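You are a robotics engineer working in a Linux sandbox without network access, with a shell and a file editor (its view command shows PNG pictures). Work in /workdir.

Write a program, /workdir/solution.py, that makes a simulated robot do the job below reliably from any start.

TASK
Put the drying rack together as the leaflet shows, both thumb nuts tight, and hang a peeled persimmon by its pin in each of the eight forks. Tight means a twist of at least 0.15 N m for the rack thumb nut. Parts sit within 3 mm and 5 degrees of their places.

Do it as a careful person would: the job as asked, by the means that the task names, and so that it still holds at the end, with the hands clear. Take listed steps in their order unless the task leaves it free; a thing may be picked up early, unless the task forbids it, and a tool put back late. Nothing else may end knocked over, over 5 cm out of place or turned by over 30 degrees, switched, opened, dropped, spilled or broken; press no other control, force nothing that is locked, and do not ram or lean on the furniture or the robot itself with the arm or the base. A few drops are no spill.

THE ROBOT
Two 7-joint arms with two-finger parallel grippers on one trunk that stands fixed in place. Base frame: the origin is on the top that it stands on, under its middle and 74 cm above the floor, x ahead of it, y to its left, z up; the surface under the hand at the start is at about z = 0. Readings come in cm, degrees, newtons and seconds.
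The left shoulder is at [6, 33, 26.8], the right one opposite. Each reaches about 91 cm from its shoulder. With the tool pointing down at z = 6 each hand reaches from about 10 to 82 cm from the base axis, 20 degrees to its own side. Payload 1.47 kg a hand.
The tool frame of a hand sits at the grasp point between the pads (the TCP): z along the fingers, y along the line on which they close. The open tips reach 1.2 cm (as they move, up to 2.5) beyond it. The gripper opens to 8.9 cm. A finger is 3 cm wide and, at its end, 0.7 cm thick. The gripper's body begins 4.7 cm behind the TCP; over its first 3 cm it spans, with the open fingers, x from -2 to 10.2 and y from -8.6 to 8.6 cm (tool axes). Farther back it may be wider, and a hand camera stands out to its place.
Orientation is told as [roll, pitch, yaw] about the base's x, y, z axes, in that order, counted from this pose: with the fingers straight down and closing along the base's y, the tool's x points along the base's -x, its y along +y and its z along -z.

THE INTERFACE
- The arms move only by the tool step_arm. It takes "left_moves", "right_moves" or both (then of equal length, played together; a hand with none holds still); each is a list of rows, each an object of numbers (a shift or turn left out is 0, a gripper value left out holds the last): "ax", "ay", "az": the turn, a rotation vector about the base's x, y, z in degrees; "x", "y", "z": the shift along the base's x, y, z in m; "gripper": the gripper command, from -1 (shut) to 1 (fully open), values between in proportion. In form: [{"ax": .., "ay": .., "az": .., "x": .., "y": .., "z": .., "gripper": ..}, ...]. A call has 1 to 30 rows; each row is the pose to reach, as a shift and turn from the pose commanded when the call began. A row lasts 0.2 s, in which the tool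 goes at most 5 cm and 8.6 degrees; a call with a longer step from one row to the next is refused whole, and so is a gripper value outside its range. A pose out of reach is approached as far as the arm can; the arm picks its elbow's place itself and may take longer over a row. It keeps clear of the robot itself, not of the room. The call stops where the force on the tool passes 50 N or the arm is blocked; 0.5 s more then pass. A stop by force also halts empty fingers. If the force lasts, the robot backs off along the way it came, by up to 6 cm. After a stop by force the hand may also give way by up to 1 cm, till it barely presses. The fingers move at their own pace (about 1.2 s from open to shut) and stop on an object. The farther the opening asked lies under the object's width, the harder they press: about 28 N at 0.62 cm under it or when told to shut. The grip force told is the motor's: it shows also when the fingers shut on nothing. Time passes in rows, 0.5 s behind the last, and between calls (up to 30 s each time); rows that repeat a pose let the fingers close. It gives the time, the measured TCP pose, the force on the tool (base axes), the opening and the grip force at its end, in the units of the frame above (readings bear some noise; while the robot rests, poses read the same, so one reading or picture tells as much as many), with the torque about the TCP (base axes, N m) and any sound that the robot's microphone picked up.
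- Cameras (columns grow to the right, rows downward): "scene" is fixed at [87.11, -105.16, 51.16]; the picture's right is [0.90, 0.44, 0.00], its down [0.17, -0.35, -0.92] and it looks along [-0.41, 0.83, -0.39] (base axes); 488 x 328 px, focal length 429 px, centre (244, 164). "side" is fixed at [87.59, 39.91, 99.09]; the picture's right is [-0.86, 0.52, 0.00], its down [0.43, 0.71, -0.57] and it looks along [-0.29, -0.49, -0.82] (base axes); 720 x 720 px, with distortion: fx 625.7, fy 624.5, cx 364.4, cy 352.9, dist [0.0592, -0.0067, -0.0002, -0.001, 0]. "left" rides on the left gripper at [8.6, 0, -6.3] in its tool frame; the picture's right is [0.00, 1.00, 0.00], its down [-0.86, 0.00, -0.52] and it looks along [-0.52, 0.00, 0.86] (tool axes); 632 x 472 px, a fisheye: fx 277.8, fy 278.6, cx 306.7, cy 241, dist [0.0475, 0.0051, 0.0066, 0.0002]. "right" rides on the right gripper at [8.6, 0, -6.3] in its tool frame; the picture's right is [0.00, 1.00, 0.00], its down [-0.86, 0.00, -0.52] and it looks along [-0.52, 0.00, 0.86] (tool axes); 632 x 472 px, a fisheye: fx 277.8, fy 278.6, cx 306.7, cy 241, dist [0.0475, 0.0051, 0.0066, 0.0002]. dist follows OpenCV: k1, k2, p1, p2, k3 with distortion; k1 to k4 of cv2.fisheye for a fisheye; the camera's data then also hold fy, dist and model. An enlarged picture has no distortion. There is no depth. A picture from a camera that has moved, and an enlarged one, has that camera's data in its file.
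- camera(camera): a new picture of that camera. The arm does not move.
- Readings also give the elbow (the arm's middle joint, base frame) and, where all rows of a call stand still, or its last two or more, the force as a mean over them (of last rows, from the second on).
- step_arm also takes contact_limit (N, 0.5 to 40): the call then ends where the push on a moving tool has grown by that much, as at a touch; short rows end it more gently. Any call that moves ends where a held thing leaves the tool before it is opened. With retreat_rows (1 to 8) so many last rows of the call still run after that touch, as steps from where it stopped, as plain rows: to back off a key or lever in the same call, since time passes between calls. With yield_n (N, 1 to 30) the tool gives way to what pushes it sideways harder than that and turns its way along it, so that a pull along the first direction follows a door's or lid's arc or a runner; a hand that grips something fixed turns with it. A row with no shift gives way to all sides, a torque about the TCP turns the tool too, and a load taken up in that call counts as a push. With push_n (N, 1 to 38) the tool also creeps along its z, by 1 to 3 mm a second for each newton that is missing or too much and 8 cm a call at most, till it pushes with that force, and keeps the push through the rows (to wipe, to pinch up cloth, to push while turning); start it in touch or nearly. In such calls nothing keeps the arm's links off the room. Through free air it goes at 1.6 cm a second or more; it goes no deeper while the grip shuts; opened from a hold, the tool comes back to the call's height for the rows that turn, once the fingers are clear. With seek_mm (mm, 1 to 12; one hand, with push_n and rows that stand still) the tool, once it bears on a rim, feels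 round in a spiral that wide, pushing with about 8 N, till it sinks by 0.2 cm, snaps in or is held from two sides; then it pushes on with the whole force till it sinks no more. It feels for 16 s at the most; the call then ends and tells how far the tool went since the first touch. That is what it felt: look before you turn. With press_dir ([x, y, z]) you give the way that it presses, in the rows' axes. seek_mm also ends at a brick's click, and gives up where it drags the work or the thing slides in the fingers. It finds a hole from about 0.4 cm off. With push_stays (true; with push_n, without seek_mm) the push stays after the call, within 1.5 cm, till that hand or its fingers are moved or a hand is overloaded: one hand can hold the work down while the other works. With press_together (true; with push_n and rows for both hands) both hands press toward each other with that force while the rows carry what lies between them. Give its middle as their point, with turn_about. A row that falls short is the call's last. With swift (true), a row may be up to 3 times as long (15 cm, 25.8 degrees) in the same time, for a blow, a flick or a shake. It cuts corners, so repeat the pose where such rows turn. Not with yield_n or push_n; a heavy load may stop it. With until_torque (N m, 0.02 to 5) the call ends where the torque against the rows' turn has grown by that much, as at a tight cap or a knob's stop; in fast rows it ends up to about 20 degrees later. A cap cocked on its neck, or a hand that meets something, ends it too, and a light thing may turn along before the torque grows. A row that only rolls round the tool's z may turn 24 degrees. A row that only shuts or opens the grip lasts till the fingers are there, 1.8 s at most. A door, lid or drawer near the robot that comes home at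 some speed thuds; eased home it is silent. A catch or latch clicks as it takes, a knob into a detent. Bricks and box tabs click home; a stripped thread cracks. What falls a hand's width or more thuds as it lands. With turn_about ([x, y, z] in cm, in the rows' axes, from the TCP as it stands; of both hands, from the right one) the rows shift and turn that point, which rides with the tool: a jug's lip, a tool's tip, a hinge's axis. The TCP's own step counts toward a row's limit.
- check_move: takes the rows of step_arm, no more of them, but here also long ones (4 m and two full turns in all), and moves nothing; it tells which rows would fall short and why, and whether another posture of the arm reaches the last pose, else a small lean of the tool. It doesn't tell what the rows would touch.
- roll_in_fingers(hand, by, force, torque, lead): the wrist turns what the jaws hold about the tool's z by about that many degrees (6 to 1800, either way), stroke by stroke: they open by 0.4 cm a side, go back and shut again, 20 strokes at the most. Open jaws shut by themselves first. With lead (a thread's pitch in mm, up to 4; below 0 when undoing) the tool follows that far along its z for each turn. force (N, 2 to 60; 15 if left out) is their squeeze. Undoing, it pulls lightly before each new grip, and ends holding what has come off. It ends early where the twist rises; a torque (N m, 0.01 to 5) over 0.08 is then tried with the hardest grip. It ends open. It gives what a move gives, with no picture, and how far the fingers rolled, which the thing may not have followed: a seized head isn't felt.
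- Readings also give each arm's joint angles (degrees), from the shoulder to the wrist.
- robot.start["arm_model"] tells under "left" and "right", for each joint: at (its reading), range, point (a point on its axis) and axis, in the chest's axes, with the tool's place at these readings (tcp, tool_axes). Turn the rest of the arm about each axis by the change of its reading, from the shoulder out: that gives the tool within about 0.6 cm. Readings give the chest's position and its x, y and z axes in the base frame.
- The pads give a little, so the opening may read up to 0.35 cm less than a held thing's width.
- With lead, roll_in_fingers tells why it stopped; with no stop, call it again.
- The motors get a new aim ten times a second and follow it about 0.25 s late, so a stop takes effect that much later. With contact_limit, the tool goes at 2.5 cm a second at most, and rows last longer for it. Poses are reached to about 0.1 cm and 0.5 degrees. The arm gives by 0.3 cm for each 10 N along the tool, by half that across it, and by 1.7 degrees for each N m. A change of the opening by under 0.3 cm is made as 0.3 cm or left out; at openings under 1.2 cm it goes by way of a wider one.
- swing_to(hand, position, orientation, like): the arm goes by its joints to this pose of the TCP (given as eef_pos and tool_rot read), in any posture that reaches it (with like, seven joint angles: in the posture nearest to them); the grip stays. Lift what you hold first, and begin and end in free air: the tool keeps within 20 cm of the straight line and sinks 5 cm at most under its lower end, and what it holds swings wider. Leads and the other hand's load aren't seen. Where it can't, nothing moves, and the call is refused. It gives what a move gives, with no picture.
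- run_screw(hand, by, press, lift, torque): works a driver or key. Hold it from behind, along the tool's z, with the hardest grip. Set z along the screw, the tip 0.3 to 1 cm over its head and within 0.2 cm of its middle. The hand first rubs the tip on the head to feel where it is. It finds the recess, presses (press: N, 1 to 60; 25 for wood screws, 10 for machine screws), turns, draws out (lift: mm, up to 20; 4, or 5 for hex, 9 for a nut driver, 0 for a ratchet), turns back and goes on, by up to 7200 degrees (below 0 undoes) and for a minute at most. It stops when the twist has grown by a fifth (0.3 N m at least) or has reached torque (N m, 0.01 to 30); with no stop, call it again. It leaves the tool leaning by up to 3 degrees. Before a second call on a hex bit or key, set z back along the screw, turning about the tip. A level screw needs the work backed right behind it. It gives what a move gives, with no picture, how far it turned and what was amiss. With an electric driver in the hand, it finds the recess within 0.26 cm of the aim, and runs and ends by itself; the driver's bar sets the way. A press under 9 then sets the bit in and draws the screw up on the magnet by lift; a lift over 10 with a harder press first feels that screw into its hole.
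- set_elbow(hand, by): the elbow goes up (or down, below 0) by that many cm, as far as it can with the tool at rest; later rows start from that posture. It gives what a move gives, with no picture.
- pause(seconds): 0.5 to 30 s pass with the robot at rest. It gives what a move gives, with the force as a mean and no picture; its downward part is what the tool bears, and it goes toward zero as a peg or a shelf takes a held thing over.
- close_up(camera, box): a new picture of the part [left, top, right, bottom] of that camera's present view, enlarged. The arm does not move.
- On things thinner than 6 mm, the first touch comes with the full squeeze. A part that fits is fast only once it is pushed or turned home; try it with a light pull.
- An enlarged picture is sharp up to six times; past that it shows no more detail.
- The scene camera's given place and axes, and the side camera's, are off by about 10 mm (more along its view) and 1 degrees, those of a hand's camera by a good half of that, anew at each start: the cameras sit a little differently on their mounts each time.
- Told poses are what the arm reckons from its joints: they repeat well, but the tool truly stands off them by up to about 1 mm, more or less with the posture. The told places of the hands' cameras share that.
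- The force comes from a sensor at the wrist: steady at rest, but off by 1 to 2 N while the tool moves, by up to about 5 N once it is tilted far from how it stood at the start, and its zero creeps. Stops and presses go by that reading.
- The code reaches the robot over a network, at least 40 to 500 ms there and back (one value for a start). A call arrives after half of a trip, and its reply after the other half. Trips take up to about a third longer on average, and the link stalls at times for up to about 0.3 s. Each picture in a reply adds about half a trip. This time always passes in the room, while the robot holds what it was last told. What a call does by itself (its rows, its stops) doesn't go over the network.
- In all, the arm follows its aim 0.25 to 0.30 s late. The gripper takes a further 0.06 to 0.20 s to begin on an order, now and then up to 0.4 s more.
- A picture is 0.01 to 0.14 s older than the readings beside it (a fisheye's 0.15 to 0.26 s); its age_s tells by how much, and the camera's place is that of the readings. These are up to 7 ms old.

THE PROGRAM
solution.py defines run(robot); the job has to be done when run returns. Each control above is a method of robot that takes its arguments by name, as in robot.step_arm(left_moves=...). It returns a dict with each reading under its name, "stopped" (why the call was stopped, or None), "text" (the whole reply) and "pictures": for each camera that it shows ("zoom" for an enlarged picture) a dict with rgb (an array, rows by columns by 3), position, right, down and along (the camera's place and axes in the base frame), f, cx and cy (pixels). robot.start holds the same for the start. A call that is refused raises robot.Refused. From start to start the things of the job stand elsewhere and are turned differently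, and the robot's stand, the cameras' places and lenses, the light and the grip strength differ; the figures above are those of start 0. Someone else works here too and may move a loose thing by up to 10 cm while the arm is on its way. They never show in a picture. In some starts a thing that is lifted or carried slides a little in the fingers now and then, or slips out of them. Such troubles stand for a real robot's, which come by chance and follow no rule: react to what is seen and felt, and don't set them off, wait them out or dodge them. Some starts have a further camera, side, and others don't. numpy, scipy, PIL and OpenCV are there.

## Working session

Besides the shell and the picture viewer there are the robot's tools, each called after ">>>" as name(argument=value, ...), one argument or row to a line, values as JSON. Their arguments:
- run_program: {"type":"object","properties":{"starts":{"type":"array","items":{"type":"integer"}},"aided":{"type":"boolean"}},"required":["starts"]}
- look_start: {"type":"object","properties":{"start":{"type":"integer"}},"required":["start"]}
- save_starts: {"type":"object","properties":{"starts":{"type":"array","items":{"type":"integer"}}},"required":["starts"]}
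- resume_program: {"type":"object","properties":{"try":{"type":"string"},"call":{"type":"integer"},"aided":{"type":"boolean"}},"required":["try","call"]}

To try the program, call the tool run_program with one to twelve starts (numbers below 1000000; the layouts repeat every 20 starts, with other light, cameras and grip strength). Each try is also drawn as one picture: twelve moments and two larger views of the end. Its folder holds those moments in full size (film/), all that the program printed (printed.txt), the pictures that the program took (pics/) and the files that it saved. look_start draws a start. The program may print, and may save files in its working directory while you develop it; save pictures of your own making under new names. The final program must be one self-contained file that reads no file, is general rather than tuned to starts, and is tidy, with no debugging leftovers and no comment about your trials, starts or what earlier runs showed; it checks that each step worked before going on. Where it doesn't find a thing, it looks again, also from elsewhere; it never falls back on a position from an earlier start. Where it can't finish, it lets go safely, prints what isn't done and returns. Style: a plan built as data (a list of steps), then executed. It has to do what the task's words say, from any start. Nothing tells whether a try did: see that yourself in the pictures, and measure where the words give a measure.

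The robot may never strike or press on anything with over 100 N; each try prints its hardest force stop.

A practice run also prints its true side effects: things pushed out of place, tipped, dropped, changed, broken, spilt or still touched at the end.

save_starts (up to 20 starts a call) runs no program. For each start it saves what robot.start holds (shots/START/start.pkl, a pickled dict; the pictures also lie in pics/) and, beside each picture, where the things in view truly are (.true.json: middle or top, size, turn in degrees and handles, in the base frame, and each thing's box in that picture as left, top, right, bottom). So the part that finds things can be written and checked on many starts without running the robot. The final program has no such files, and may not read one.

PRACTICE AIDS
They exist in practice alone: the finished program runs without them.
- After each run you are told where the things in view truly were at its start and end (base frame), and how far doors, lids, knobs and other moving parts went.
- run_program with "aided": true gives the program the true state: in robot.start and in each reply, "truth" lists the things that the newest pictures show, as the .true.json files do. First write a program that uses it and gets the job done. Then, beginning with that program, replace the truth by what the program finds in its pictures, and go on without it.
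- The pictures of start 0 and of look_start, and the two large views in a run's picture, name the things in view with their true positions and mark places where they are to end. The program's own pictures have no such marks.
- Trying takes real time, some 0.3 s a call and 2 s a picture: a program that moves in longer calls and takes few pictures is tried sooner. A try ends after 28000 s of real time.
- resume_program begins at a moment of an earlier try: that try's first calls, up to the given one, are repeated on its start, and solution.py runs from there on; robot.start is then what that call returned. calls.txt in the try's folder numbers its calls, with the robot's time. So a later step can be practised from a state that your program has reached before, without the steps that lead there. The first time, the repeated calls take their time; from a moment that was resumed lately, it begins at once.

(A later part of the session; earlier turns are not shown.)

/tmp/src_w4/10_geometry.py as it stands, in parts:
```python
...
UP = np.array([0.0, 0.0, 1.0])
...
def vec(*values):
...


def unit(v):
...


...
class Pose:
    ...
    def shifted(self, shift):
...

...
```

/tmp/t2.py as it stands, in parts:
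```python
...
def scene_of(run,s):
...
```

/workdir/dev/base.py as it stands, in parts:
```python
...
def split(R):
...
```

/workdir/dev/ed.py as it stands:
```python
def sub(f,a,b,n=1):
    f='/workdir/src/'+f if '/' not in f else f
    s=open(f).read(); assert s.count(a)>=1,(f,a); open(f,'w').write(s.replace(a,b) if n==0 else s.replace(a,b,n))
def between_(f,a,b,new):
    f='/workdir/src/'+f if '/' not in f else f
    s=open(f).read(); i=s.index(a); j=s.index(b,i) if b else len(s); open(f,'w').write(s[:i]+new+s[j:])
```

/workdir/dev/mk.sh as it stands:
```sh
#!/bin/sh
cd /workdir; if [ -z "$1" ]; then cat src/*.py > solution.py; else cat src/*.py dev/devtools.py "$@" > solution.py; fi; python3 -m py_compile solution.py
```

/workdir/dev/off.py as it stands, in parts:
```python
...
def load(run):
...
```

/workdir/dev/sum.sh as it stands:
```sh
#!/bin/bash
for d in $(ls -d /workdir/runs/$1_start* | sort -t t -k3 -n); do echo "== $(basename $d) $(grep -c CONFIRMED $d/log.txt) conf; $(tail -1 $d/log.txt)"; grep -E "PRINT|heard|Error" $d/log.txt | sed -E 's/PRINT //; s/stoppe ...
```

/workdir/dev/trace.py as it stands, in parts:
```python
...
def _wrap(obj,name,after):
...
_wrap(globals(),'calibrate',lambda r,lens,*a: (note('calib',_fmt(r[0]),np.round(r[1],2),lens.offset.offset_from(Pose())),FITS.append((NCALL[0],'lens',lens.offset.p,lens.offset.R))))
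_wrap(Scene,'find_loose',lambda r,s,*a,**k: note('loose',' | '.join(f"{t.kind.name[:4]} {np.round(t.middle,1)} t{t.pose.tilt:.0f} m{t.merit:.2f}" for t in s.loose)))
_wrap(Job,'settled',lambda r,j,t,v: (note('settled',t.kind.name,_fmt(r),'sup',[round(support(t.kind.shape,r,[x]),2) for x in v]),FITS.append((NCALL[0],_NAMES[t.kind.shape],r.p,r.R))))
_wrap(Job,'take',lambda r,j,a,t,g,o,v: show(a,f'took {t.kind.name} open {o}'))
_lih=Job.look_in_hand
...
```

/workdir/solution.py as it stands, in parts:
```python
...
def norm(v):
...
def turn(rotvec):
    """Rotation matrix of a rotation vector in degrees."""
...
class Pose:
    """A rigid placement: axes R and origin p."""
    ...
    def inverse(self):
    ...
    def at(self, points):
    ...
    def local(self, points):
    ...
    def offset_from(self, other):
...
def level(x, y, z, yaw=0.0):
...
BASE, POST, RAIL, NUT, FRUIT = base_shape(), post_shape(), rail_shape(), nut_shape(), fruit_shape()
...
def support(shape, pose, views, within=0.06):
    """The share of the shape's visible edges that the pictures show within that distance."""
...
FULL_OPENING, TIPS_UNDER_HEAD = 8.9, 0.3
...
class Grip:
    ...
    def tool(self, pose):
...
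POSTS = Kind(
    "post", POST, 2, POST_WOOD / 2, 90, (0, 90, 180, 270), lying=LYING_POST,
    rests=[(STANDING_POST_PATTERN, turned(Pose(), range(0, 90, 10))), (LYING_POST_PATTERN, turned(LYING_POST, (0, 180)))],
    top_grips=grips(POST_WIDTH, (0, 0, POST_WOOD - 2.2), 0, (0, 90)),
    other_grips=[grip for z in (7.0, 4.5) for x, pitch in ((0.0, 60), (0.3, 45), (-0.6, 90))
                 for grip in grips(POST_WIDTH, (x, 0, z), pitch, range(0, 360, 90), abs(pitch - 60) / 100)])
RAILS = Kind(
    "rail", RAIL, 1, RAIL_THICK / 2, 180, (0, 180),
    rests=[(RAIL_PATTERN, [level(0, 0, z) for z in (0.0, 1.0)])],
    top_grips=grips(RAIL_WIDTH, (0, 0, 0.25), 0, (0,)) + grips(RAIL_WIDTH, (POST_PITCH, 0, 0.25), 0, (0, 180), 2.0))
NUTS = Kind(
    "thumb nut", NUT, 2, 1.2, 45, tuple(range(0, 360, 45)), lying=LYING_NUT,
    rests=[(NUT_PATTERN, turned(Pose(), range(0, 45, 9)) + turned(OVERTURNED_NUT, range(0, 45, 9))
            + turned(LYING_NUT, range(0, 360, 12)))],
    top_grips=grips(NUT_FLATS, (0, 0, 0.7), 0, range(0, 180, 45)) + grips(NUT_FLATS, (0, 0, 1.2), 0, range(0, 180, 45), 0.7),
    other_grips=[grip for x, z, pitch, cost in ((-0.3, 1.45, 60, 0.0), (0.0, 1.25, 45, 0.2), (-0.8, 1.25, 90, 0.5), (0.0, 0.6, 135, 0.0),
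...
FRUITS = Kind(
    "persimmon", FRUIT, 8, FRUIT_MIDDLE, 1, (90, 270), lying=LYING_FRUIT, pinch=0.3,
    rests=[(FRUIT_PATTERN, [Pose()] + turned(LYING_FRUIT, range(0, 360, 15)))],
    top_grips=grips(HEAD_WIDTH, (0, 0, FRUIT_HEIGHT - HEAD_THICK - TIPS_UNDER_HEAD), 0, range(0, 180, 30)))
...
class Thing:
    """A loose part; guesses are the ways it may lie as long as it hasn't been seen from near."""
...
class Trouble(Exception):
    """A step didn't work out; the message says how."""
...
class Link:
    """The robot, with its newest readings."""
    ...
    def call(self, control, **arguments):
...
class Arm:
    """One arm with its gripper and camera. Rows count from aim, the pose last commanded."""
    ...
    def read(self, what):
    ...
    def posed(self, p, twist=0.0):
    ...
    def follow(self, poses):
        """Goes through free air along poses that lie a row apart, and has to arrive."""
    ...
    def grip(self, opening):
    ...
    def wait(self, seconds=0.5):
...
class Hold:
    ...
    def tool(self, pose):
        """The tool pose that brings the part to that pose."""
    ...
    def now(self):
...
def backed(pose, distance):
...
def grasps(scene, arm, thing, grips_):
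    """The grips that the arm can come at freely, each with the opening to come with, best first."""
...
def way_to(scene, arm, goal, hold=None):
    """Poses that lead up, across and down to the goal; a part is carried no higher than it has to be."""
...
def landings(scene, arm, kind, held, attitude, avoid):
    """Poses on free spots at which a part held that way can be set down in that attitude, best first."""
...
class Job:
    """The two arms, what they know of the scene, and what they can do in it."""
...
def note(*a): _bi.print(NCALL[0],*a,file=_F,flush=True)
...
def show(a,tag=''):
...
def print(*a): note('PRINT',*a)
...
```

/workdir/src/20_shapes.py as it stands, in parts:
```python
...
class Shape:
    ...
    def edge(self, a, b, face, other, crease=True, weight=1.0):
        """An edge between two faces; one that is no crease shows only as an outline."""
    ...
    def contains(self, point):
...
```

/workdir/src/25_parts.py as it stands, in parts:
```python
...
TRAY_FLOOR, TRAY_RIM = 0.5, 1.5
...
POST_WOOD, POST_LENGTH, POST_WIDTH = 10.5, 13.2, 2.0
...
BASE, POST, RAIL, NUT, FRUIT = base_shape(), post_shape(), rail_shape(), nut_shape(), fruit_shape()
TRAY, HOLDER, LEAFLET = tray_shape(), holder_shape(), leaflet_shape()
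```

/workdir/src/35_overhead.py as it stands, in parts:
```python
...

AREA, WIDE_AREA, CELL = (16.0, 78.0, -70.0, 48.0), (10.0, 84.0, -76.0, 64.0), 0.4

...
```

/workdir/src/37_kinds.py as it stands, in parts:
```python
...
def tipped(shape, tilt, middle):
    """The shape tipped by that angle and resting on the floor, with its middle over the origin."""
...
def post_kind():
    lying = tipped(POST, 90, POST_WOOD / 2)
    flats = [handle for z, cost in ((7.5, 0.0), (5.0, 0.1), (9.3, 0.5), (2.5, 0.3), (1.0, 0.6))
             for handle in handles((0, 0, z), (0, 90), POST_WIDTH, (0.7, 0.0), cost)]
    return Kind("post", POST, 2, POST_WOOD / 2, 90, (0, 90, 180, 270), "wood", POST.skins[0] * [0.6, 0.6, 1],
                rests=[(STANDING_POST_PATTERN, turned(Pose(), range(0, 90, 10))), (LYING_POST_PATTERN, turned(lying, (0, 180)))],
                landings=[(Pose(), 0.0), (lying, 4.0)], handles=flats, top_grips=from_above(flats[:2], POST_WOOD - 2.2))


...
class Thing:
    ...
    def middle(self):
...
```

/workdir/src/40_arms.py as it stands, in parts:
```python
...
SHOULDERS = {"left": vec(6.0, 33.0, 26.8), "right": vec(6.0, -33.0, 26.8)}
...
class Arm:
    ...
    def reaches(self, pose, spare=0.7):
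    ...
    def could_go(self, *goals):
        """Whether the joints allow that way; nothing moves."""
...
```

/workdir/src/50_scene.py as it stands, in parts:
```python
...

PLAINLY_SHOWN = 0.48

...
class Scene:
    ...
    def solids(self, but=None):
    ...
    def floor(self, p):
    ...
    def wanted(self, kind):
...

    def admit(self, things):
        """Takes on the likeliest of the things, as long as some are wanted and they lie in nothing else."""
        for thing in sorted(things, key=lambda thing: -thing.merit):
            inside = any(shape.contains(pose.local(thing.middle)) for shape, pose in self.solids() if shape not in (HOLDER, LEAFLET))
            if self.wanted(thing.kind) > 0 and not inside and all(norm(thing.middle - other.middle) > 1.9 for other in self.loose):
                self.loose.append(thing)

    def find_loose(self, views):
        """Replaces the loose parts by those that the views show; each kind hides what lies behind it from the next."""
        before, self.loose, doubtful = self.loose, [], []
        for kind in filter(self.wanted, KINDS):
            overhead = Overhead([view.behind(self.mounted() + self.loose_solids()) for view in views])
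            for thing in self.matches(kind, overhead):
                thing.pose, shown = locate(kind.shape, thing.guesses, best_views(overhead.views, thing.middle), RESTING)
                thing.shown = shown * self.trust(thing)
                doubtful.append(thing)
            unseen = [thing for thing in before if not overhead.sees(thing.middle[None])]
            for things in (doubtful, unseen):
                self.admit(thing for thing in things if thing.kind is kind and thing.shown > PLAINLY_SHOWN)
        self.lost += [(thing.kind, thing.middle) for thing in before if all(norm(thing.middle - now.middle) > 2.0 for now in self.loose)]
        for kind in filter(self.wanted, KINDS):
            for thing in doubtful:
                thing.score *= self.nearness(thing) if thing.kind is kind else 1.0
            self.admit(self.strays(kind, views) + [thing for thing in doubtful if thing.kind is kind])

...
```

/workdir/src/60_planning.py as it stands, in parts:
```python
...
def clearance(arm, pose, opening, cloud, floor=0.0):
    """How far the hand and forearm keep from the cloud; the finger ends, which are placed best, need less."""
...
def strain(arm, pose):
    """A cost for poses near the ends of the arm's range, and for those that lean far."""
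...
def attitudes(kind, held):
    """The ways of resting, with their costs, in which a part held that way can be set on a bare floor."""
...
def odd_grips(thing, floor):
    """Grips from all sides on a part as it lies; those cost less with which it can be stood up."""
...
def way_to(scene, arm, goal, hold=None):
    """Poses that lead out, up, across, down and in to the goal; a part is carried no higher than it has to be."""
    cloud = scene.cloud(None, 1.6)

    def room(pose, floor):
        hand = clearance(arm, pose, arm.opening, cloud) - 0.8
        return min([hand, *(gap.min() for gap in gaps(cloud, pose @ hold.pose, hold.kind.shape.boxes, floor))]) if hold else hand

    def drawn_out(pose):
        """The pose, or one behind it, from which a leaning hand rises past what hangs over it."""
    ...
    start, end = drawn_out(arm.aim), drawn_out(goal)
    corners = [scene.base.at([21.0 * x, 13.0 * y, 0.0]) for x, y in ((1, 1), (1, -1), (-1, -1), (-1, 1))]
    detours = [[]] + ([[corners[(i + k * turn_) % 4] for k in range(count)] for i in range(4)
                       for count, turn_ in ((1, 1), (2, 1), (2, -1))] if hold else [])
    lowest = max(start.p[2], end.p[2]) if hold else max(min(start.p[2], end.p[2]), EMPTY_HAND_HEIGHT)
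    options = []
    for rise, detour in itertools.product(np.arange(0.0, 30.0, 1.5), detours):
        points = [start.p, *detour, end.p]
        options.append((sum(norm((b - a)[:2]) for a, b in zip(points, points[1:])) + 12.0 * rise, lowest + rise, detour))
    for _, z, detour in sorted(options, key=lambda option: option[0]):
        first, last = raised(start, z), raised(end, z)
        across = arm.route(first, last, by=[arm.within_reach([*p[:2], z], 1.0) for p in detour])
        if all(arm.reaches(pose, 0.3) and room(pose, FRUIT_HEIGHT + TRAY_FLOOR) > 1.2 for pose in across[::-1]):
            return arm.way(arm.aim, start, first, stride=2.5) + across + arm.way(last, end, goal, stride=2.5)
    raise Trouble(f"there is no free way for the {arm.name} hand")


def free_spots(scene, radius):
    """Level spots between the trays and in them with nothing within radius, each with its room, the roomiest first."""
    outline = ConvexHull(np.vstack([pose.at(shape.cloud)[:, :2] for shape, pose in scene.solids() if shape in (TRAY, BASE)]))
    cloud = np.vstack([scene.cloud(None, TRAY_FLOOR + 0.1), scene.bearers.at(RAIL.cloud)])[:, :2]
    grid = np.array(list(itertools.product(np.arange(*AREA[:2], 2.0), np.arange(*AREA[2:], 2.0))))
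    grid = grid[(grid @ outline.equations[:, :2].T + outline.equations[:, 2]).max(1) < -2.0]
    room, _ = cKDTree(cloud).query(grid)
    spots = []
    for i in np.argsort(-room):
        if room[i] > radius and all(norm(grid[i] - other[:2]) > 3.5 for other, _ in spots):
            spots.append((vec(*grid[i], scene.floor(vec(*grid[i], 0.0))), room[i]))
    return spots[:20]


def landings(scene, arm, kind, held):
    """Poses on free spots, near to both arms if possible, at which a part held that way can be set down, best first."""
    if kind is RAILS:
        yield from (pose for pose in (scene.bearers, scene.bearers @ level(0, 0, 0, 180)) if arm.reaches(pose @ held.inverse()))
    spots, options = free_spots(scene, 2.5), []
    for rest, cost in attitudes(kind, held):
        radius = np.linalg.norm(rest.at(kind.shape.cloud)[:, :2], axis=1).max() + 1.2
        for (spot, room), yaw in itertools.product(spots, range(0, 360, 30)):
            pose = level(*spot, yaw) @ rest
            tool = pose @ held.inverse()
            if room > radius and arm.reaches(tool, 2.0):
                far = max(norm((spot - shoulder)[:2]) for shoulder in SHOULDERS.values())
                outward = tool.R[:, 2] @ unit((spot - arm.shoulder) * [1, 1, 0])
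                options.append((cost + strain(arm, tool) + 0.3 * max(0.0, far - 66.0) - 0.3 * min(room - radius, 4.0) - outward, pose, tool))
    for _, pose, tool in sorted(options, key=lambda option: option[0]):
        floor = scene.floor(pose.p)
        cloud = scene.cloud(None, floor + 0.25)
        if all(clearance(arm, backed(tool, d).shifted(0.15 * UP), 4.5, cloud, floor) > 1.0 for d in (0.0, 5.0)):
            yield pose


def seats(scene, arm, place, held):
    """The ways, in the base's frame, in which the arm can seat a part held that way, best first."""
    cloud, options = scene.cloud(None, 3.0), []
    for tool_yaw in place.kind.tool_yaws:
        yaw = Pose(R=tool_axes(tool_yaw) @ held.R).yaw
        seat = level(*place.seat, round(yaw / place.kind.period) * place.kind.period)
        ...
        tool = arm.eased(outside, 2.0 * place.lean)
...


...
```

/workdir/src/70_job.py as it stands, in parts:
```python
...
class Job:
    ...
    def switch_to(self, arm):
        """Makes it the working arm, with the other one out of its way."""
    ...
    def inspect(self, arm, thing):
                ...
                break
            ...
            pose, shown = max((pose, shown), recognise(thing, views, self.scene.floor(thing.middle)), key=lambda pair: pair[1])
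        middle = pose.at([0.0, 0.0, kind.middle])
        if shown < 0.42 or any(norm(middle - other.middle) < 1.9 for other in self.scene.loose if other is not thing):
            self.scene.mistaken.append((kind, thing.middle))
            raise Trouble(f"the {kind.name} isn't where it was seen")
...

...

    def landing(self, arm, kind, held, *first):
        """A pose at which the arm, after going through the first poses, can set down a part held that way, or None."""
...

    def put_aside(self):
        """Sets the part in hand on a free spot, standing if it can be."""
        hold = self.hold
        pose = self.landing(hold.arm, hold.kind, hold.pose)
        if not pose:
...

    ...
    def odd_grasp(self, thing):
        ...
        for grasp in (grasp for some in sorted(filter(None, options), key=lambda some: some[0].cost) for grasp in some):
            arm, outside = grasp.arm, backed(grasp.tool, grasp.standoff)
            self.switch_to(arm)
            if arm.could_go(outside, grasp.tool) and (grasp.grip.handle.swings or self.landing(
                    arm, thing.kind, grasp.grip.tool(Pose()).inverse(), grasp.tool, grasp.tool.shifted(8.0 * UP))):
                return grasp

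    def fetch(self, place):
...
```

```bash
cd /workdir; sed -i 's/^PLAINLY_SHOWN = 0.48/PLAINLY_SHOWN = 0.44/' src/50_scene.py; python3 - <<'E'
exec(open('/workdir/dev/ed.py').read())
T='/workdir/dev/trace.py'
sub(T,'''_wrap(Job,'take',lambda r,j,a,t,g,o,v: show(a,f'took {t.kind.name} open {o}'))''','''_wrap(Job,'take',lambda r,j,g,v: show(g.arm,f'took {g.thing.kind.name} open {g.opening}'))
def _true(t):
    c=[x for x in TRUTH.get('now',[]) if t.kind.name[-3:] in x['name'][-4:]]
    x=min(c,key=lambda x:norm(x['centre']-t.middle),default=None)
    return f"true {x['centre']} t{x.get('tilt')}" if x else 'true -'
_wrap(Job,'inspect',lambda r,j,a,t: note('INSPECTED' if len(r)==3 else 'inspected',a.name[0],t.kind.name,np.round(t.middle,1),f't{t.pose.tilt:.0f}','sup',[round(support(t.kind.shape,t.pose,[x]),2) for x in r],_true(t)))
_wrap(globals(),'recognise',lambda r,t,v,f: note('recognise',t.kind.name,np.round(t.middle,1),f'sc{t.score:.2f} ->',np.round(r[0].at([0,0,t.kind.middle]),1),f't{r[0].tilt:.0f} sup {r[1]:.2f}'))
def _og(g,j,t):
    if not g: return note('ODD none')
    note('ODD',g.arm.name[0],f'w{g.grip.width} lean {math.degrees(math.acos(min(1,-g.tool.R[2,2]))):.0f} pitch {math.degrees(math.acos(np.clip(-g.grip.tips.R[2,2],-1,1))):.0f} cost {g.cost:.1f} tips',g.grip.tips.p,'open',g.opening)
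_wrap(Job,'odd_grasp',_og)
_wrap(Job,'put_aside',lambda r,j: note('ASIDE',np.round(j.scene.loose[-1].middle,1),f't{j.scene.loose[-1].pose.tilt:.0f}'))''')
sub(T,'''{t.kind.name[:4]} {np.round(t.middle,1)} t{t.pose.tilt:.0f} m{t.merit:.2f}" for t in s.loose)''','''{t.kind.name[:4]} {np.round(t.middle,1)} t{t.pose.tilt:.0f} {t.score:.2f}/{t.shown:.2f}" for t in s.loose)''')
open('/workdir/dev/drops.py','w').write('''import random as _rd
_BUDGET={POSTS:3,RAILS:2,NUTS:3,FRUITS:7}; _P={POSTS:0.6,RAILS:0.7,NUTS:0.6,FRUITS:0.5}
_tr=Job.travel; _pa=Job.put_aside; _ASIDE=[0]
def _pa2(j):
    _ASIDE[0]=1
    try: _pa(j)
    finally: _ASIDE[0]=0
Job.put_aside=_pa2
def _tr2(j,arm,goal):
    h=j.hold
    if h and _BUDGET[h.kind]>0 and _rd.random()<_P[h.kind]*(0.15 if _ASIDE[0] else 1):
        _BUDGET[h.kind]-=1
        P=way_to(j.scene,arm,goal,h); u=_rd.random(); k=int(len(P)*(u*0.45 if _rd.random()<0.4 else u)); k=max(1,min(k,len(P)-1))
        P=P+P[-1:]*3
        if k>6: arm.follow(P[:k-6]); P=P[k-6:]; k=6
        rows=arm.rows([p.offset_from(arm.aim) for p in P[:k+3]]); R=rows[arm.name+'_moves']
        for r in R[k-1:]: r['gripper']=float(np.clip(2*(h.grip.width+1.0)/FULL_OPENING-1,-1,1))
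        j.link.call('step_arm',**rows); arm.aim=arm.pose; arm.wait(1.0); arm.grip(max(0.0,h.grip.width-h.kind.pinch))
        note('DROP',h.kind.name,np.round(h.now.at([0,0,h.kind.middle]),1),'base',np.round(j.scene.base.local(h.now.p),1))
        raise Trouble('injected')
    _tr(j,arm,goal)
Job.travel=_tr2
''')
open('/workdir/dev/sum2.sh','w').write('''#!/bin/bash
# run [starts] : recovery trace
for d in $(ls -d /workdir/runs/$1_start${2:-*} | sort -t t -k3 -n); do echo "== $(basename $d) $(grep -c CONFIRMED $d/log.txt) conf; $(tail -1 $d/log.txt)"; grep -E "PRINT|Error|DROP|SLIP|INSPECTED|ODD|ASIDE" $d/log.txt | grep -v injected | sed -E 's/PRINT //; s/stopped in row [0-9]+ \\((left|right) hand\\): //; s/; the commanded pose.*//; s/a persimmon at //; s/persimmon/pers/g; s/thumb //g; s/ +/ /g; s/ tips.*//' | cut -c1-${W:-125} | head -${3:-60}; done
''')
E
chmod +x dev/sum2.sh; dev/mk.sh dev/trace.py dev/drops.py; python3 -m pyflakes solution.py 2>/dev/null | head
cat > /tmp/t4.py <<'E'
exec(open('/tmp/t2.py').read().split("if __name__")[0])
import pickle
sc,W=scene_of(20,11)
class R: pass
r=R(); r.start=pickle.load(open('/workdir/shots/11/start.pkl','rb')); link=Link(r); arms=[Arm(link,n) for n in('right','left')]
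for kind,pose in ((POSTS,level(58.3,-0.3,2.7,0)@Pose(R=turn([0,108,0]))@Pose((0,0,-5.25))),(POSTS,level(50,-20,0,30)@POSTS.landings[1][0]),(NUTS,level(50.2,-33.2,0.5,54)@NUTS.landings[1][0]),(NUTS,level(45,-20,0,54)@tipped(NUT,180,1.2)),(FRUITS,level(41.8,24.1,0.5,-149)@tipped(FRUIT,116,2.2)),(FRUITS,level(47,-22,0,100)@tipped(FRUIT,116,2.2))):
    th=Thing(kind,pose); t=time.time(); G=list(odd_grips(th,sc.floor(th.middle))); t1=time.time()-t
    for arm in arms:
        t=time.time(); O=list(itertools.islice(grasps(sc,arm,th,G),16)); t2=time.time()-t
        s=f'{kind.name} t{pose.tilt:.0f} {arm.name} {len(G)} {t1:.1f}s {t2:.1f}s n{len(O)}'
        if O:
            g=O[0]; t=time.time(); l=next(landings(sc,arm,kind,g.grip.tool(Pose()).inverse()),None)
            s+=f' w{g.grip.width} lean {math.degrees(math.acos(min(1,-g.tool.R[2,2]))):.0f} pitch {math.degrees(math.acos(np.clip(-g.grip.tips.R[2,2],-1,1))):.0f} cost {g.cost:.1f} {g.grip.tips.p.round(2)} land {l and (l.p.round(0),round(l.tilt))} {time.time()-t:.1f}s'
            arm.aim=arm.posed([45,-30*-arm.side,30]); t=time.time(); P=way_to(sc,arm,backed(g.tool,g.standoff)); s+=f' way {len(P)} {time.time()-t:.1f}s'
        print(s)
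E
python3 /tmp/t4.py
```

```text
15.8 rail [52.5 25.9  2.3] t0 0.85/0.67 | pers [ 64.3 -29.9   2.7] t0 0.77/0.78 | pers [ 55.5 -38.3   2.7] t0 0.75/0.79 | pers [ 55.3 -30.1   2.7] t0 0.73/0.80 | pers [ 64.6 -46.4   2.7] t0 0.76/0.76 | pers [54.8 14.   2.8] t0 0.74/0.76 | pers [ 64.5 -38.1   2.7] t0 0.72/0.78 | pers [ 55.6 -46.5   2.7] t0 0.73/0.76 | pers [63.3 14.2  2.8] t1 0.72/0.72 | thum [42.6 17.   1.8] t1 0.91/0.68 | thum [46.7  9.6  1.8] t4 0.92/0.66 | post [ 43.4 -34.    5.7] t0 0.51/0.51 | post [ 43.6 -43.    5.7] t1 0.51/0.51
post t108 right 600 0.1s 0.5s n16 w2.0 lean 15 pitch 93 cost 4.3 [ 0.7  -0.    7.54] land None 0.0s way 24 0.0s
post t108 left 600 0.1s 0.4s n16 w2.0 lean 15 pitch 93 cost 4.3 [ 0.7  -0.    7.54] land None 0.0s way 24 0.0s
post t90 right 0 0.0s 0.0s n0
post t90 left 0 0.0s 0.0s n0
thumb nut t90 right 194 0.0s 0.9s n8 w2.6 lean 15 pitch 75 cost 7.0 [ 0.69 -0.    1.04] land (array([63.,  1.,  1.]), 90) 0.0s way 29 0.0s
thumb nut t90 left 194 0.0s 0.0s n0
thumb nut t180 right 0 0.0s 0.0s n0
thumb nut t180 left 0 0.0s 0.0s n0
persimmon t116 right 236 0.1s 0.3s n10 w5.0 lean 27 pitch 119 cost 21.5 [ 0.53 -0.3   2.54] land (array([68.,  1.,  4.]), 116) 0.0s way 26 0.1s
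persimmon t116 left 236 0.1s 0.9s n16 w5.0 lean 27 pitch 119 cost 21.6 [ 0.53 -0.3   2.54] land (array([68., -1.,  4.]), 116) 0.0s way 21 0.1s
persimmon t116 right 0 0.0s 0.0s n0
persimmon t116 left 0 0.0s 0.0s n0
```

```bash
cd /workdir; python3 - <<'E'
exec(open('/workdir/dev/ed.py').read())
between_('60_planning.py','def free_spots(','def seats(','''def free_spots(scene, taken):
    """Level spots between the trays and in them, each with a cost for lying far from an arm or near the table's edge."""
    outline = ConvexHull(np.vstack([pose.at(shape.cloud)[:, :2] for shape, pose in scene.solids() if shape in (TRAY, BASE)]))
    grid = np.array(list(itertools.product(np.arange(*AREA[:2], 1.5), np.arange(*AREA[2:], 1.5))))
    depth, room = -(grid @ outline.equations[:, :2].T + outline.equations[:, 2]).max(1), taken.query(grid)[0]
    spots = []
    for i in np.argsort(-room):
        if depth[i] > 2.0 and room[i] > 2.5 and all(norm(grid[i] - other[:2]) > 3.0 for other, _ in spots):
            far = max(norm(grid[i] - shoulder[:2]) for shoulder in SHOULDERS.values())
            spots.append((vec(*grid[i], scene.floor(vec(*grid[i], 0.0))), 0.2 * max(0.0, far - 66.0) + 0.3 * max(0.0, 7.0 - depth[i])))
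    return spots[:40]


def landings(scene, arm, kind, held):
    """Poses on free spots at which a part held that way can be set down, best first; the rail's is on its bearers."""
    if kind is RAILS:
        yield from (pose for pose in (scene.bearers, scene.bearers @ level(0, 0, 0, 180)) if arm.reaches(pose @ held.inverse()))
    taken = cKDTree(np.vstack([scene.cloud(None, TRAY_FLOOR + 0.1), scene.bearers.at(RAIL.cloud)])[:, :2])
    options = []
    for (rest, rest_cost), (spot, spot_cost), yaw in itertools.product(attitudes(kind, held), free_spots(scene, taken), range(0, 360, 30)):
        pose = level(*spot, yaw) @ rest
        tool = pose @ held.inverse()
        if arm.reaches(tool, 2.0) and (room := taken.query(pose.at(kind.shape.cloud[::6])[:, :2])[0].min()) > 1.2:
            outward = tool.R[:, 2] @ unit((spot - arm.shoulder) * [1, 1, 0])
            stud_away = max(0.0, pose.R[:, 2] @ unit((spot - arm.shoulder) * [1, 1, 0])) * (rest.tilt > 60.0)
            options.append((rest_cost + spot_cost + strain(arm, tool) - 0.4 * min(room, 5.0) - outward + 2.0 * stud_away, pose, tool))
    for _, pose, tool in sorted(options, key=lambda option: option[0]):
        floor = scene.floor(pose.p)
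        cloud = scene.cloud(None, floor + 0.25)
        if all(clearance(arm, backed(tool, d).shifted(0.15 * UP), 4.5, cloud, floor) > 1.0 for d in (0.0, 5.0)):
            yield pose


''')
sub('60_planning.py','''            outward = tool.R[:, 2] @ unit((spot - arm.shoulder) * [1, 1, 0])
            stud_away = max(0.0, pose.R[:, 2] @ unit((spot - arm.shoulder) * [1, 1, 0])) * (rest.tilt > 60.0)
            options.append((rest_cost + spot_cost + strain(arm, tool) - 0.4 * min(room, 5.0) - outward + 2.0 * stud_away, pose, tool))
''','''            awkward = (2.0 * pose.R[:, 2] * (rest.tilt > 60.0) - tool.R[:, 2]) @ unit((spot - arm.shoulder) * [1, 1, 0])
            options.append((rest_cost + spot_cost + strain(arm, tool) + awkward - 0.4 * min(room, 5.0), pose, tool))
''')
sub('60_planning.py','''    """Poses on free spots at which a part held that way can be set down, best first; the rail's is on its bearers."""''','''    """Poses on free spots at which a part held that way can be set down, best first; the rail's is on its bearers.

    A leaning tool is best pointed away from the shoulder, and the top of a lying part toward it.
    """''')
sub('37_kinds.py','lying = tipped(POST, 90, POST_WOOD / 2)','lying = tipped(POST, 90, POST_WOOD / 2)')
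E
cat > /tmp/t4.py <<'E'
exec(open('/tmp/t2.py').read().split("if __name__")[0])
import pickle
class R: pass
def at(kind,mid,tilt,hd): return level(*mid,hd)@Pose(R=turn([0,tilt,0]))@Pose((0,0,-kind.middle))
def test(sc,arms,kind,pose):
    th=Thing(kind,pose); t=time.time(); G=list(odd_grips(th,sc.floor(th.middle))); t1=time.time()-t
    for arm in arms:
        t=time.time(); O=list(itertools.islice(grasps(sc,arm,th,G),16)); t2=time.time()-t
        s=f'{kind.name[:4]} {th.middle.round(0)} t{pose.tilt:.0f} {arm.name[0]} {len(G)} {t2:.1f}s n{len(O)}'
        if O:
            g=O[0]; t=time.time(); l=next(landings(sc,arm,kind,g.grip.tool(Pose()).inverse()),None)
            s+=f' w{g.grip.width} lean {math.degrees(math.acos(min(1,-g.tool.R[2,2]))):.0f} pitch {math.degrees(math.acos(np.clip(-g.grip.tips.R[2,2],-1,1))):.0f} cost {g.cost:.1f} {g.grip.tips.p.round(2)} land {l and (l.p.round(0).tolist(),round(l.tilt))} {time.time()-t:.1f}s'
        print(s)
if __name__=='__main__':
  for run,s,cases in ((20,11,[(POSTS,(58.3,-0.3,2.7),108,0),(POSTS,(45,-2,0.97),90,180),(POSTS,(45,-2,0.97),90,90),(NUTS,(45,0,0.7),180,0),(NUTS,(45,0,1.3),90,70),(FRUITS,(45,-1,2.6),116,20)]),(20,2,[(FRUITS,(42.6,14.5,2.99),116,-149),(FRUITS,(47.9,-47.7,3.07),89,-127)]),(20,0,[(FRUITS,(38.76,-27.3,3.1),118,150)]),(19,13,[(NUTS,(50.2,-33.2,1.8),90,54)])):
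    rep=lambda *a:0
    sc,W=scene_of(run,s); r=R(); r.start=pickle.load(open(f'/workdir/shots/{s}/start.pkl','rb')); link=Link(r); arms=[Arm(link,n) for n in('right','left')]
    print(s,sc.base.p.round(0),round(sc.base.yaw))
    if s!=11: sc.loose=[t for t in sc.loose if t.kind is FRUITS]
    for kind,mid,tilt,hd in cases: test(sc,arms,kind,at(kind,mid,tilt,hd))
E
python3 /tmp/t4.py
```

```text
11 [50. -9. -0.] 90
post [58. -0.  3.] t108 r 600 0.4s n16 w2.0 lean 15 pitch 93 cost 4.3 [ 0.7  -0.    7.54] land ([62.0, 6.0, 1.0], 90) 0.1s
post [58. -0.  3.] t108 l 600 0.4s n16 w2.0 lean 15 pitch 93 cost 4.3 [ 0.7  -0.    7.54] land ([61.0, -9.0, 1.0], 90) 0.1s
post [45. -2.  1.] t90 r 0 0.0s n0
post [45. -2.  1.] t90 l 0 0.0s n0
post [45. -2.  1.] t90 r 0 0.0s n0
post [45. -2.  1.] t90 l 0 0.0s n0
thum [45.  0.  1.] t180 r 0 0.0s n0
thum [45.  0.  1.] t180 l 0 0.0s n0
thum [45.  0.  1.] t90 r 0 0.0s n0
thum [45.  0.  1.] t90 l 0 0.0s n0
pers [45. -1.  3.] t116 r 0 0.0s n0
pers [45. -1.  3.] t116 l 0 0.0s n0
2 [52. -5. -0.] 176
pers [43. 14.  3.] t116 r 152 0.2s n16 w5.0 lean 0 pitch 116 cost 19.0 [1.08 0.   2.73] land ([46.0, -18.0, 4.0], 116) 0.1s
pers [43. 14.  3.] t116 l 152 0.3s n16 w5.0 lean 15 pitch 101 cost 17.1 [ 1.32 -0.    1.69] land ([42.0, 17.0, 2.0], 40) 0.2s
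pers [ 48. -48.   3.] t89 r 492 0.2s n16 w1.6 lean 0 pitch 89 cost 0.3 [0.6  0.   6.34] land ([44.0, -20.0, 1.0], 40) 0.1s
pers [ 48. -48.   3.] t89 l 492 0.0s n0
0 [50. -8. -0.] 82
pers [ 39. -27.   3.] t118 r 192 0.3s n16 w1.6 lean 0 pitch 118 cost 1.0 [0.03 0.   7.21] land ([48.0, 19.0, 4.0], 116) 0.1s
pers [ 39. -27.   3.] t118 l 192 0.2s n16 w1.6 lean 0 pitch 118 cost 0.9 [0.03 0.   7.21] land ([46.0, 16.0, 4.0], 116) 0.1s
13 [ 53. -13.   0.] 161
thum [ 50. -33.   2.] t90 r 194 0.6s n8 w1.9 lean 0 pitch 90 cost 6.9 [0.3  0.75 0.95] land ([46.0, 12.0, 2.0], 90) 0.1s
thum [ 50. -33.   2.] t90 l 194 0.0s n1 w1.9 lean 45 pitch 90 cost 8.1 [ 0.02 -0.21  0.95] land ([61.0, -2.0, 1.0], 90) 0.1s
```

```bash
cd /workdir; python3 - <<'E'
exec(open('/workdir/dev/ed.py').read())
sub('60_planning.py','def landings(scene, arm, kind, held):','def landings(scene, arm, kind, held, start):')
sub('60_planning.py','options.append((rest_cost + spot_cost + strain(arm, tool) + awkward - 0.4 * min(room, 5.0), pose, tool))','''cost = rest_cost + spot_cost + strain(arm, tool) + awkward + 0.03 * norm(spot - start.p) - 0.4 * min(room, 5.0)
            options.append((cost, pose, tool))''')
between_('70_job.py','    def landing(','    def put_aside(','''    def landing(self, arm, kind, held, start):
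        """A pose at which the arm, from the start pose, can set down a part held that way, or None."""
        for pose in itertools.islice(landings(self.scene, arm, kind, held, start), 10):
            tool = pose @ held.inverse()
            if arm.could_go(start, start.shifted(6.0 * UP), tool.shifted(8.0 * UP), tool):
                return pose

''')
sub('70_job.py','self.landing(hold.arm, hold.kind, hold.pose)','self.landing(hold.arm, hold.kind, hold.pose, hold.arm.aim)')
sub('70_job.py','''            arm, outside = grasp.arm, backed(grasp.tool, grasp.standoff)
            self.switch_to(arm)
            if arm.could_go(outside, grasp.tool) and (grasp.grip.handle.swings or self.landing(
                    arm, thing.kind, grasp.grip.tool(Pose()).inverse(), grasp.tool, grasp.tool.shifted(8.0 * UP))):
                return grasp
''','''            arm, held = grasp.arm, grasp.grip.tool(Pose()).inverse()
            self.switch_to(arm)
            if arm.could_go(backed(grasp.tool, grasp.standoff), grasp.tool):
                if grasp.grip.handle.swings or self.landing(arm, thing.kind, held, grasp.tool):
                    return grasp
''')
E
dev/mk.sh dev/trace.py dev/drops.py
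```

```text
(no output)
```

>>> run_program(
  starts=[9,8],
  aided=true,
)

```text
start 9: the program ran to its end; ended at 2284 s after 1046 calls; force stops 0; side effects: none; picture: runs/024_start9/film.png
truly, at the start (base frame, cm): drying rack base middle [57.2, -7.6, 2.4], turned -41.0 degrees; rack post middle [42.8, -42.3, 7.1], turned 89.0 degrees; rack post middle [43.0, -33.3, 7.1], turned 89.0 degrees; fork rail middle [52.5, 27.0, 2.3], turned -180.0 degrees; peeled persimmon middle [63.7, -46.5, 3.8], turned 89.0 degrees; peeled persimmon middle [63.9, -38.3, 3.8], turned 126.0 degrees; peeled persimmon middle [64.1, -30.1, 3.8], turned 163.0 degrees; peeled persimmon middle [48.2, -46.2, 3.8], turned 85.0 degrees; peeled persimmon middle [50.4, -38.4, 3.8], turned -10.0 degrees; peeled persimmon middle [55.1, -29.9, 3.8], turned -86.0 degrees; peeled persimmon middle [63.0, 15.0, 3.8], turned -48.0 degrees; peeled persimmon middle [54.5, 15.0, 3.8], turned -11.0 degrees; rack thumb nut middle [46.5, 13.7, 1.5], turned 20.0 degrees; rack thumb nut middle [38.1, 7.0, 1.0], turned -25.0 degrees; drying rack leaflet middle [23.6, -7.9, 13.3], turned 87.0 degrees; persimmon tray middle [53.9, -38.0, 1.3], turned 89.0 degrees
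truly, at the end (base frame, cm): drying rack base middle [57.2, -7.6, 2.4], turned -41.0 degrees; rack post middle [63.3, -12.8, 8.6], turned 137.0 degrees; rack post middle [51.2, -2.4, 8.6], turned 136.0 degrees; fork rail middle [57.3, -7.6, 13.3], turned 139.0 degrees; peeled persimmon middle [69.4, -12.1, 10.0], turned 147.0 degrees; peeled persimmon middle [63.3, -18.9, 10.0], turned 171.0 degrees; peeled persimmon middle [63.3, -6.7, 10.0], turned -150.0 degrees; peeled persimmon middle [45.4, -3.2, 10.0], turned -37.0 degrees; peeled persimmon middle [51.3, -8.4, 10.0], turned 60.0 degrees; peeled persimmon middle [57.4, -13.6, 10.0], turned -42.0 degrees; peeled persimmon middle [57.3, -1.7, 10.0], turned -175.0 degrees; peeled persimmon middle [51.3, 3.7, 10.0], turned -143.0 degrees; rack thumb nut middle [51.2, -2.3, 15.0], turned -51.0 degrees; rack thumb nut middle [63.3, -12.8, 15.0], turned -138.0 degrees; patchwork cloth middle [32.0, 48.3, 2.4], its own corners [[31.7, 49.5, 0.6], [35.0, 59.9, 0.6], [29.1, 44.7, 3.1], [35.2, 43.0, 1.4]], 15% lying open; flat bamboo basket middle [34.5, 49.5, 1.8], turned 90.0 degrees

start 8: the program ran to its end; ended at 1208 s after 447 calls; force stops 0; side effects: gam post0 on the floor; picture: runs/024_start8/film.png
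truly, at the start (base frame, cm): drying rack base middle [53.7, -7.8, 2.4], turned -9.0 degrees; rack post middle [41.2, -41.6, 7.1], turned 83.0 degrees; rack post middle [42.3, -32.6, 7.1], turned 83.0 degrees; fork rail middle [55.3, 26.9, 2.3], turned 179.0 degrees; peeled persimmon middle [61.6, -47.8, 3.8], turned 83.0 degrees; peeled persimmon middle [62.6, -39.6, 3.8], turned 120.0 degrees; peeled persimmon middle [63.5, -31.5, 3.8], turned 157.0 degrees; peeled persimmon middle [49.7, -46.8, 3.8], turned -66.0 degrees; peeled persimmon middle [53.6, -38.5, 3.8], turned -129.0 degrees; peeled persimmon middle [54.6, -30.4, 3.8], turned -92.0 degrees; peeled persimmon middle [63.0, 15.0, 3.8], turned -48.0 degrees; peeled persimmon middle [54.5, 15.0, 3.8], turned -11.0 degrees; rack thumb nut middle [40.2, 16.1, 1.5], turned 10.0 degrees; rack thumb nut middle [35.9, 6.0, 1.3], turned -16.0 degrees; fork rail tray middle [52.5, 22.0, 0.8], turned 90.0 degrees; drying rack leaflet middle [24.0, -8.0, 13.3], turned 90.0 degrees
truly, at the end (base frame, cm): drying rack base middle [53.7, -7.8, 2.4], turned -9.0 degrees; rack post middle [128.5, 5.3, -73.0], turned 17.0 degrees; rack post middle [42.3, -32.6, 7.1], turned 83.0 degrees; fork rail middle [55.3, 26.9, 2.3], turned 179.0 degrees; peeled persimmon middle [61.6, -47.8, 3.8], turned 83.0 degrees; peeled persimmon middle [62.6, -39.6, 3.8], turned 120.0 degrees; peeled persimmon middle [63.5, -31.5, 3.8], turned 157.0 degrees; peeled persimmon middle [49.7, -46.8, 3.8], turned -66.0 degrees; peeled persimmon middle [53.6, -38.5, 3.8], turned -129.0 degrees; peeled persimmon middle [54.6, -30.4, 3.8], turned -92.0 degrees; peeled persimmon middle [63.0, 15.0, 3.8], turned -48.0 degrees; peeled persimmon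 middle [54.5, 15.0, 3.8], turned -11.0 degrees; rack thumb nut middle [40.2, 16.1, 1.5], turned 10.0 degrees; rack thumb nut middle [35.9, 6.0, 1.3], turned -16.0 degrees; patchwork cloth middle [32.0, 48.3, 2.4], its own corners [[31.7, 49.5, 0.6], [35.0, 59.9, 0.6], [29.1, 44.7, 3.1], [35.2, 43.0, 1.4]], 15% lying open; flat bamboo basket middle [34.5, 49.5, 1.8], turned 90.0 degrees
```

```bash
cd /workdir; dev/sum2.sh 024 '*' 75
```

```text
== 024_start8 0 conf; 447 real 831 cpu 390
60 DROP post [62. -9.2 12.3] base [-8.3 0.2 7. ]
84 INSPECTED r post [61.1 -9.3 10. ] t0 sup [0.56, 0.63, 0.65] true [61.0, -9.3, 11.4] t0
95 DROP post [61.8 -9.1 13.4] base [-8. 0.1 8.2]
121 a post at the first socket: the post isn't where it was seen
148 a post at the first socket: the post isn't where it was seen
172 a post at the first socket: the post isn't where it was seen
194 a post at the first socket: the post isn't where it was seen
217 INSPECTED l post [89.2 53.5 12.9] t53 sup [0.02, 0.38, 0.59] true [42.3, -32.6, 7.1] t0
217 ODD none
217 a post at the first socket: there is no way to take the post as it lies
240 INSPECTED l post [88.5 53.7 16.8] t68 sup [0.47, 0.42, 0.34] true [42.3, -32.6, 7.1] t0
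242 ODD l w2.0 lean 53 pitch 19 cost 2.1
246 a post at the first socket: the post has moved
272 INSPECTED l post [89. 56. 18.8] t56 sup [0.2, 0.48, 0.39] true [42.3, -32.6, 7.1] t0
276 a post at the first socket: the post has moved
303 INSPECTED l post [87.9 61.3 20.6] t51 sup [0.55, 0.5, 0.3] true [42.3, -32.6, 7.1] t0
305 ODD l w2.0 lean 55 pitch 9 cost 2.8
308 a post at the first socket: the post has moved
332 INSPECTED l post [85.5 63.5 21.7] t66 sup [0.38, 0.47, 0.5] true [42.3, -32.6, 7.1] t0
334 ODD l w2.0 lean 45 pitch 21 cost 0.8
337 a post at the first socket: the post has moved
362 INSPECTED l post [83.8 63.7 22.8] t112 sup [0.21, 0.38, 0.49] true [42.3, -32.6, 7.1] t0
366 ODD l w2.0 lean 36 pitch 143 cost 6.1
370 a post at the first socket: the post has moved
393 INSPECTED l post [83.9 68.4 22.8] t115 sup [0.45, 0.33, 0.53] true [42.3, -32.6, 7.1] t0
398 ODD l w2.0 lean 38 pitch 148 cost 6.9
402 a post at the first socket: the post has moved
430 INSPECTED l post [83.4 68.7 23.4] t114 sup [0.21, 0.42, 0.46] true [42.3, -32.6, 7.1] t0
446 ODD none
446 a post at the first socket: there is no way to take the post as it lies
447 Not done: the post at the first socket, the second socket.
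447 Not done: the rail at the posts.
447 Not done: the nut at the first stud, the second stud.
447 Not done: the pers at fork 1, fork 2, fork 3, fork 4, fork 5, fork 6, fork 7, fork 8.
== 024_start9 23 conf; 1046 real 1163 cpu 197
83 DROP post [ 47.8 -15.3 14.8] base [ 2.1 11.9 9.6]
138 DROP rail [52.5 27. 15.5] base [ 26.2 -23.2 14.7]
172 DROP rail [54. 15.3 17.6] base [ 17.5 -15.3 16.8]
236 DROP nut [47.7 11.8 17.9] base [19.7 -8.5 16.8]
270 DROP nut [38.1 6.9 15.4] base [23.9 1.5 14.2]
306 DROP nut [38.2 6.7 13. ] base [23.7 1.5 11.8]
333 INSPECTED l nut [40.4 5.7 1.4] t90 sup [0.54, 0.71, 0.68] true [40.1, 5.8, 1.3] t90
337 ODD r w1.9 lean 0 pitch 90 cost 4.8
352 ASIDE [44.5 15.5 1.8] t90
363 INSPECTED l nut [44.5 15.7 1.8] t90 sup [0.6, 0.69, 0.65] true [44.6, 15.9, 1.8] t90
366 ODD l w2.6 lean 30 pitch 60 cost 1.5
381 ASIDE [44.5 15.5 1.7] t0
657 fork 3: the pers has moved
709 DROP pers [54.5 15.1 16.8] base [ 16.7 -15.4 14.6]
737 DROP pers [54.9 14.3 10.8] base [ 15.9 -15.1 8.7]
768 DROP pers [54.9 13.7 10.7] base [ 15.5 -14.5 8.6]
799 DROP pers [54.7 15.2 16.7] base [ 16.6 -15.6 14.6]
852 DROP pers [ 63.8 -38.4 16.8] base [-25. 19.4 14.5]
952 DROP pers [ 44.6 -25.3 16.8] base [-1.9 21.8 14.6]
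977 INSPECTED r pers [ 59.6 -34.8 3. ] t90 sup [0.68, 0.64, 0.71] true [60.4, -33.8, 3.0] t90
978 ODD r w1.6 lean 0 pitch 90 cost 0.1
995 ASIDE [ 43.5 -18.1 2.3] t6
1046 The rack is built and all eight perss hang in it.
```

```bash
cd /workdir; for f in runs/0{16,19,20}_start*/log.txt; do awk -v f=$f '/ took /{t=$0} /SLIP/{split(t,a," "); n=$1; match(t,/took [a-z ]+ open/); k=substr(t,RSTART+5,RLENGTH-10); match(t,/[lr] \[[^]]*\]/); p=substr(t,RSTART,RLENGTH); print substr(f,6,11), k, "take@" a[1], p, "slip@" $0}' $f; done | sed 's/SLIP//' | cut -c1-150
```

```text
019_start2/ post take@56 r [41.58, -42.62, 13.3] slip@57  [[43.04, 46.02, 34.99], [59.7, -5.19, 20.36]]
020_start0/ rail take@107 l [58.24, 27.87, 6.32] slip@108  [[58.22, 27.86, 15.01], [43.0, -46.04, 34.99]]
020_start0/ persimmon take@485 r [53.55, -46.14, 10.92] slip@486  [[42.93, 45.98, 35.0], [39.15, -31.78, 16.95]]
020_start11 post take@178 r [43.4, -34.08, 13.21] slip@179  [[42.98, 46.04, 35.03], [49.88, -1.14, 17.89]]
020_start2/ persimmon take@415 r [53.42, -29.84, 10.93] slip@416  [[43.01, 45.96, 34.98], [53.48, -29.83, 21.97]]
020_start2/ persimmon take@469 l [49.88, 20.54, 10.9] slip@470  [[47.82, 17.44, 22.87], [43.0, -46.04, 35.04]]
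020_start2/ persimmon take@669 r [53.51, -46.26, 10.91] slip@670  [[43.01, 46.03, 35.04], [52.58, -41.8, 22.99]]
020_start6/ thumb nut take@240 r [46.16, 13.86, 5.71] slip@241  [[43.04, 46.01, 35.0], [46.12, 13.78, 16.39]]
020_start6/ persimmon take@398 r [61.97, -38.25, 10.92] slip@399  [[42.94, 46.01, 35.03], [62.41, -37.45, 18.41]]
020_start6/ persimmon take@425 r [61.88, -37.5, 10.95] slip@426  [[42.9, 46.06, 35.01], [63.86, -35.07, 17.0]]awk: fatal: cannot open file `runs/016_start*/log.txt' for reading: No such file or directory
```

```bash
cd /workdir; python3 - <<'E'
exec(open('/workdir/dev/ed.py').read())
between_('50_scene.py','    def admit(','    def find_loose(','''    def allows(self, thing, pose):
        """Whether the thing can lie that way: in nothing else, and on the floor or on something."""
        middle, cloud = pose.at([0.0, 0.0, thing.kind.middle]), pose.at(thing.kind.shape.cloud)
        if any(shape.contains(at.local(middle)) for shape, at in self.solids(thing) if shape not in (HOLDER, LEAFLET)):
            return False
        if any(norm(middle - other.middle) < 1.9 for other in self.loose if other is not thing):
            return False
        return cloud[:, 2].min() < self.floor(middle) + 1.4 or cKDTree(self.cloud(thing)).query(cloud)[0].min() < 0.8

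    def admit(self, things):
        """Takes on the likeliest of the things, as long as some are wanted."""
        for thing in sorted(things, key=lambda thing: -thing.merit):
            if self.wanted(thing.kind) > 0 and thing not in self.loose and self.allows(thing, thing.pose):
                self.loose.append(thing)

''')
sub('70_job.py','''        middle = pose.at([0.0, 0.0, kind.middle])
        if shown < 0.42 or any(norm(middle - other.middle) < 1.9 for other in self.scene.loose if other is not thing):
''','''        if shown < 0.42 or not self.scene.allows(thing, pose):
''')
sub('35_overhead.py','(10.0, 84.0, -76.0, 64.0)','(10.0, 80.0, -76.0, 60.0)')
sub('60_planning.py','''        options.append((sum(norm((b - a)[:2]) for a, b in zip(points, points[1:])) + 12.0 * rise, lowest + rise, detour))''','''        length = sum(norm((b - a)[:2]) for a, b in zip(points, points[1:]))
        options.append((length + 12.0 * rise + 10.0 * sum(max(0.0, p[0] - brink) for p in detour), lowest + rise, detour))''')
sub('60_planning.py','''    options = []
    for rise, detour''','''    brink = max((tray.at(TRAY.points)[:, 0].max() for tray in scene.trays), default=AREA[1]) - 4.0
    options = []
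    for rise, detour''')
sub('60_planning.py','''a part is carried no higher than it has to be."""''','''a part is carried low, and not along the table's edge."""''')
D='/workdir/dev/drops.py'
sub(D,'''k=int(len(P)*(u*0.45 if _rd.random()<0.4 else u));''','''S=np.cumsum([0]+[norm((b.p-a.p)*[1,1,0.15]) for a,b in zip(P,P[1:])]); k=int(np.searchsorted(S,u*S[-1]*0.95));''')
E
dev/mk.sh dev/trace.py dev/drops.py
```

```text
(no output)
```

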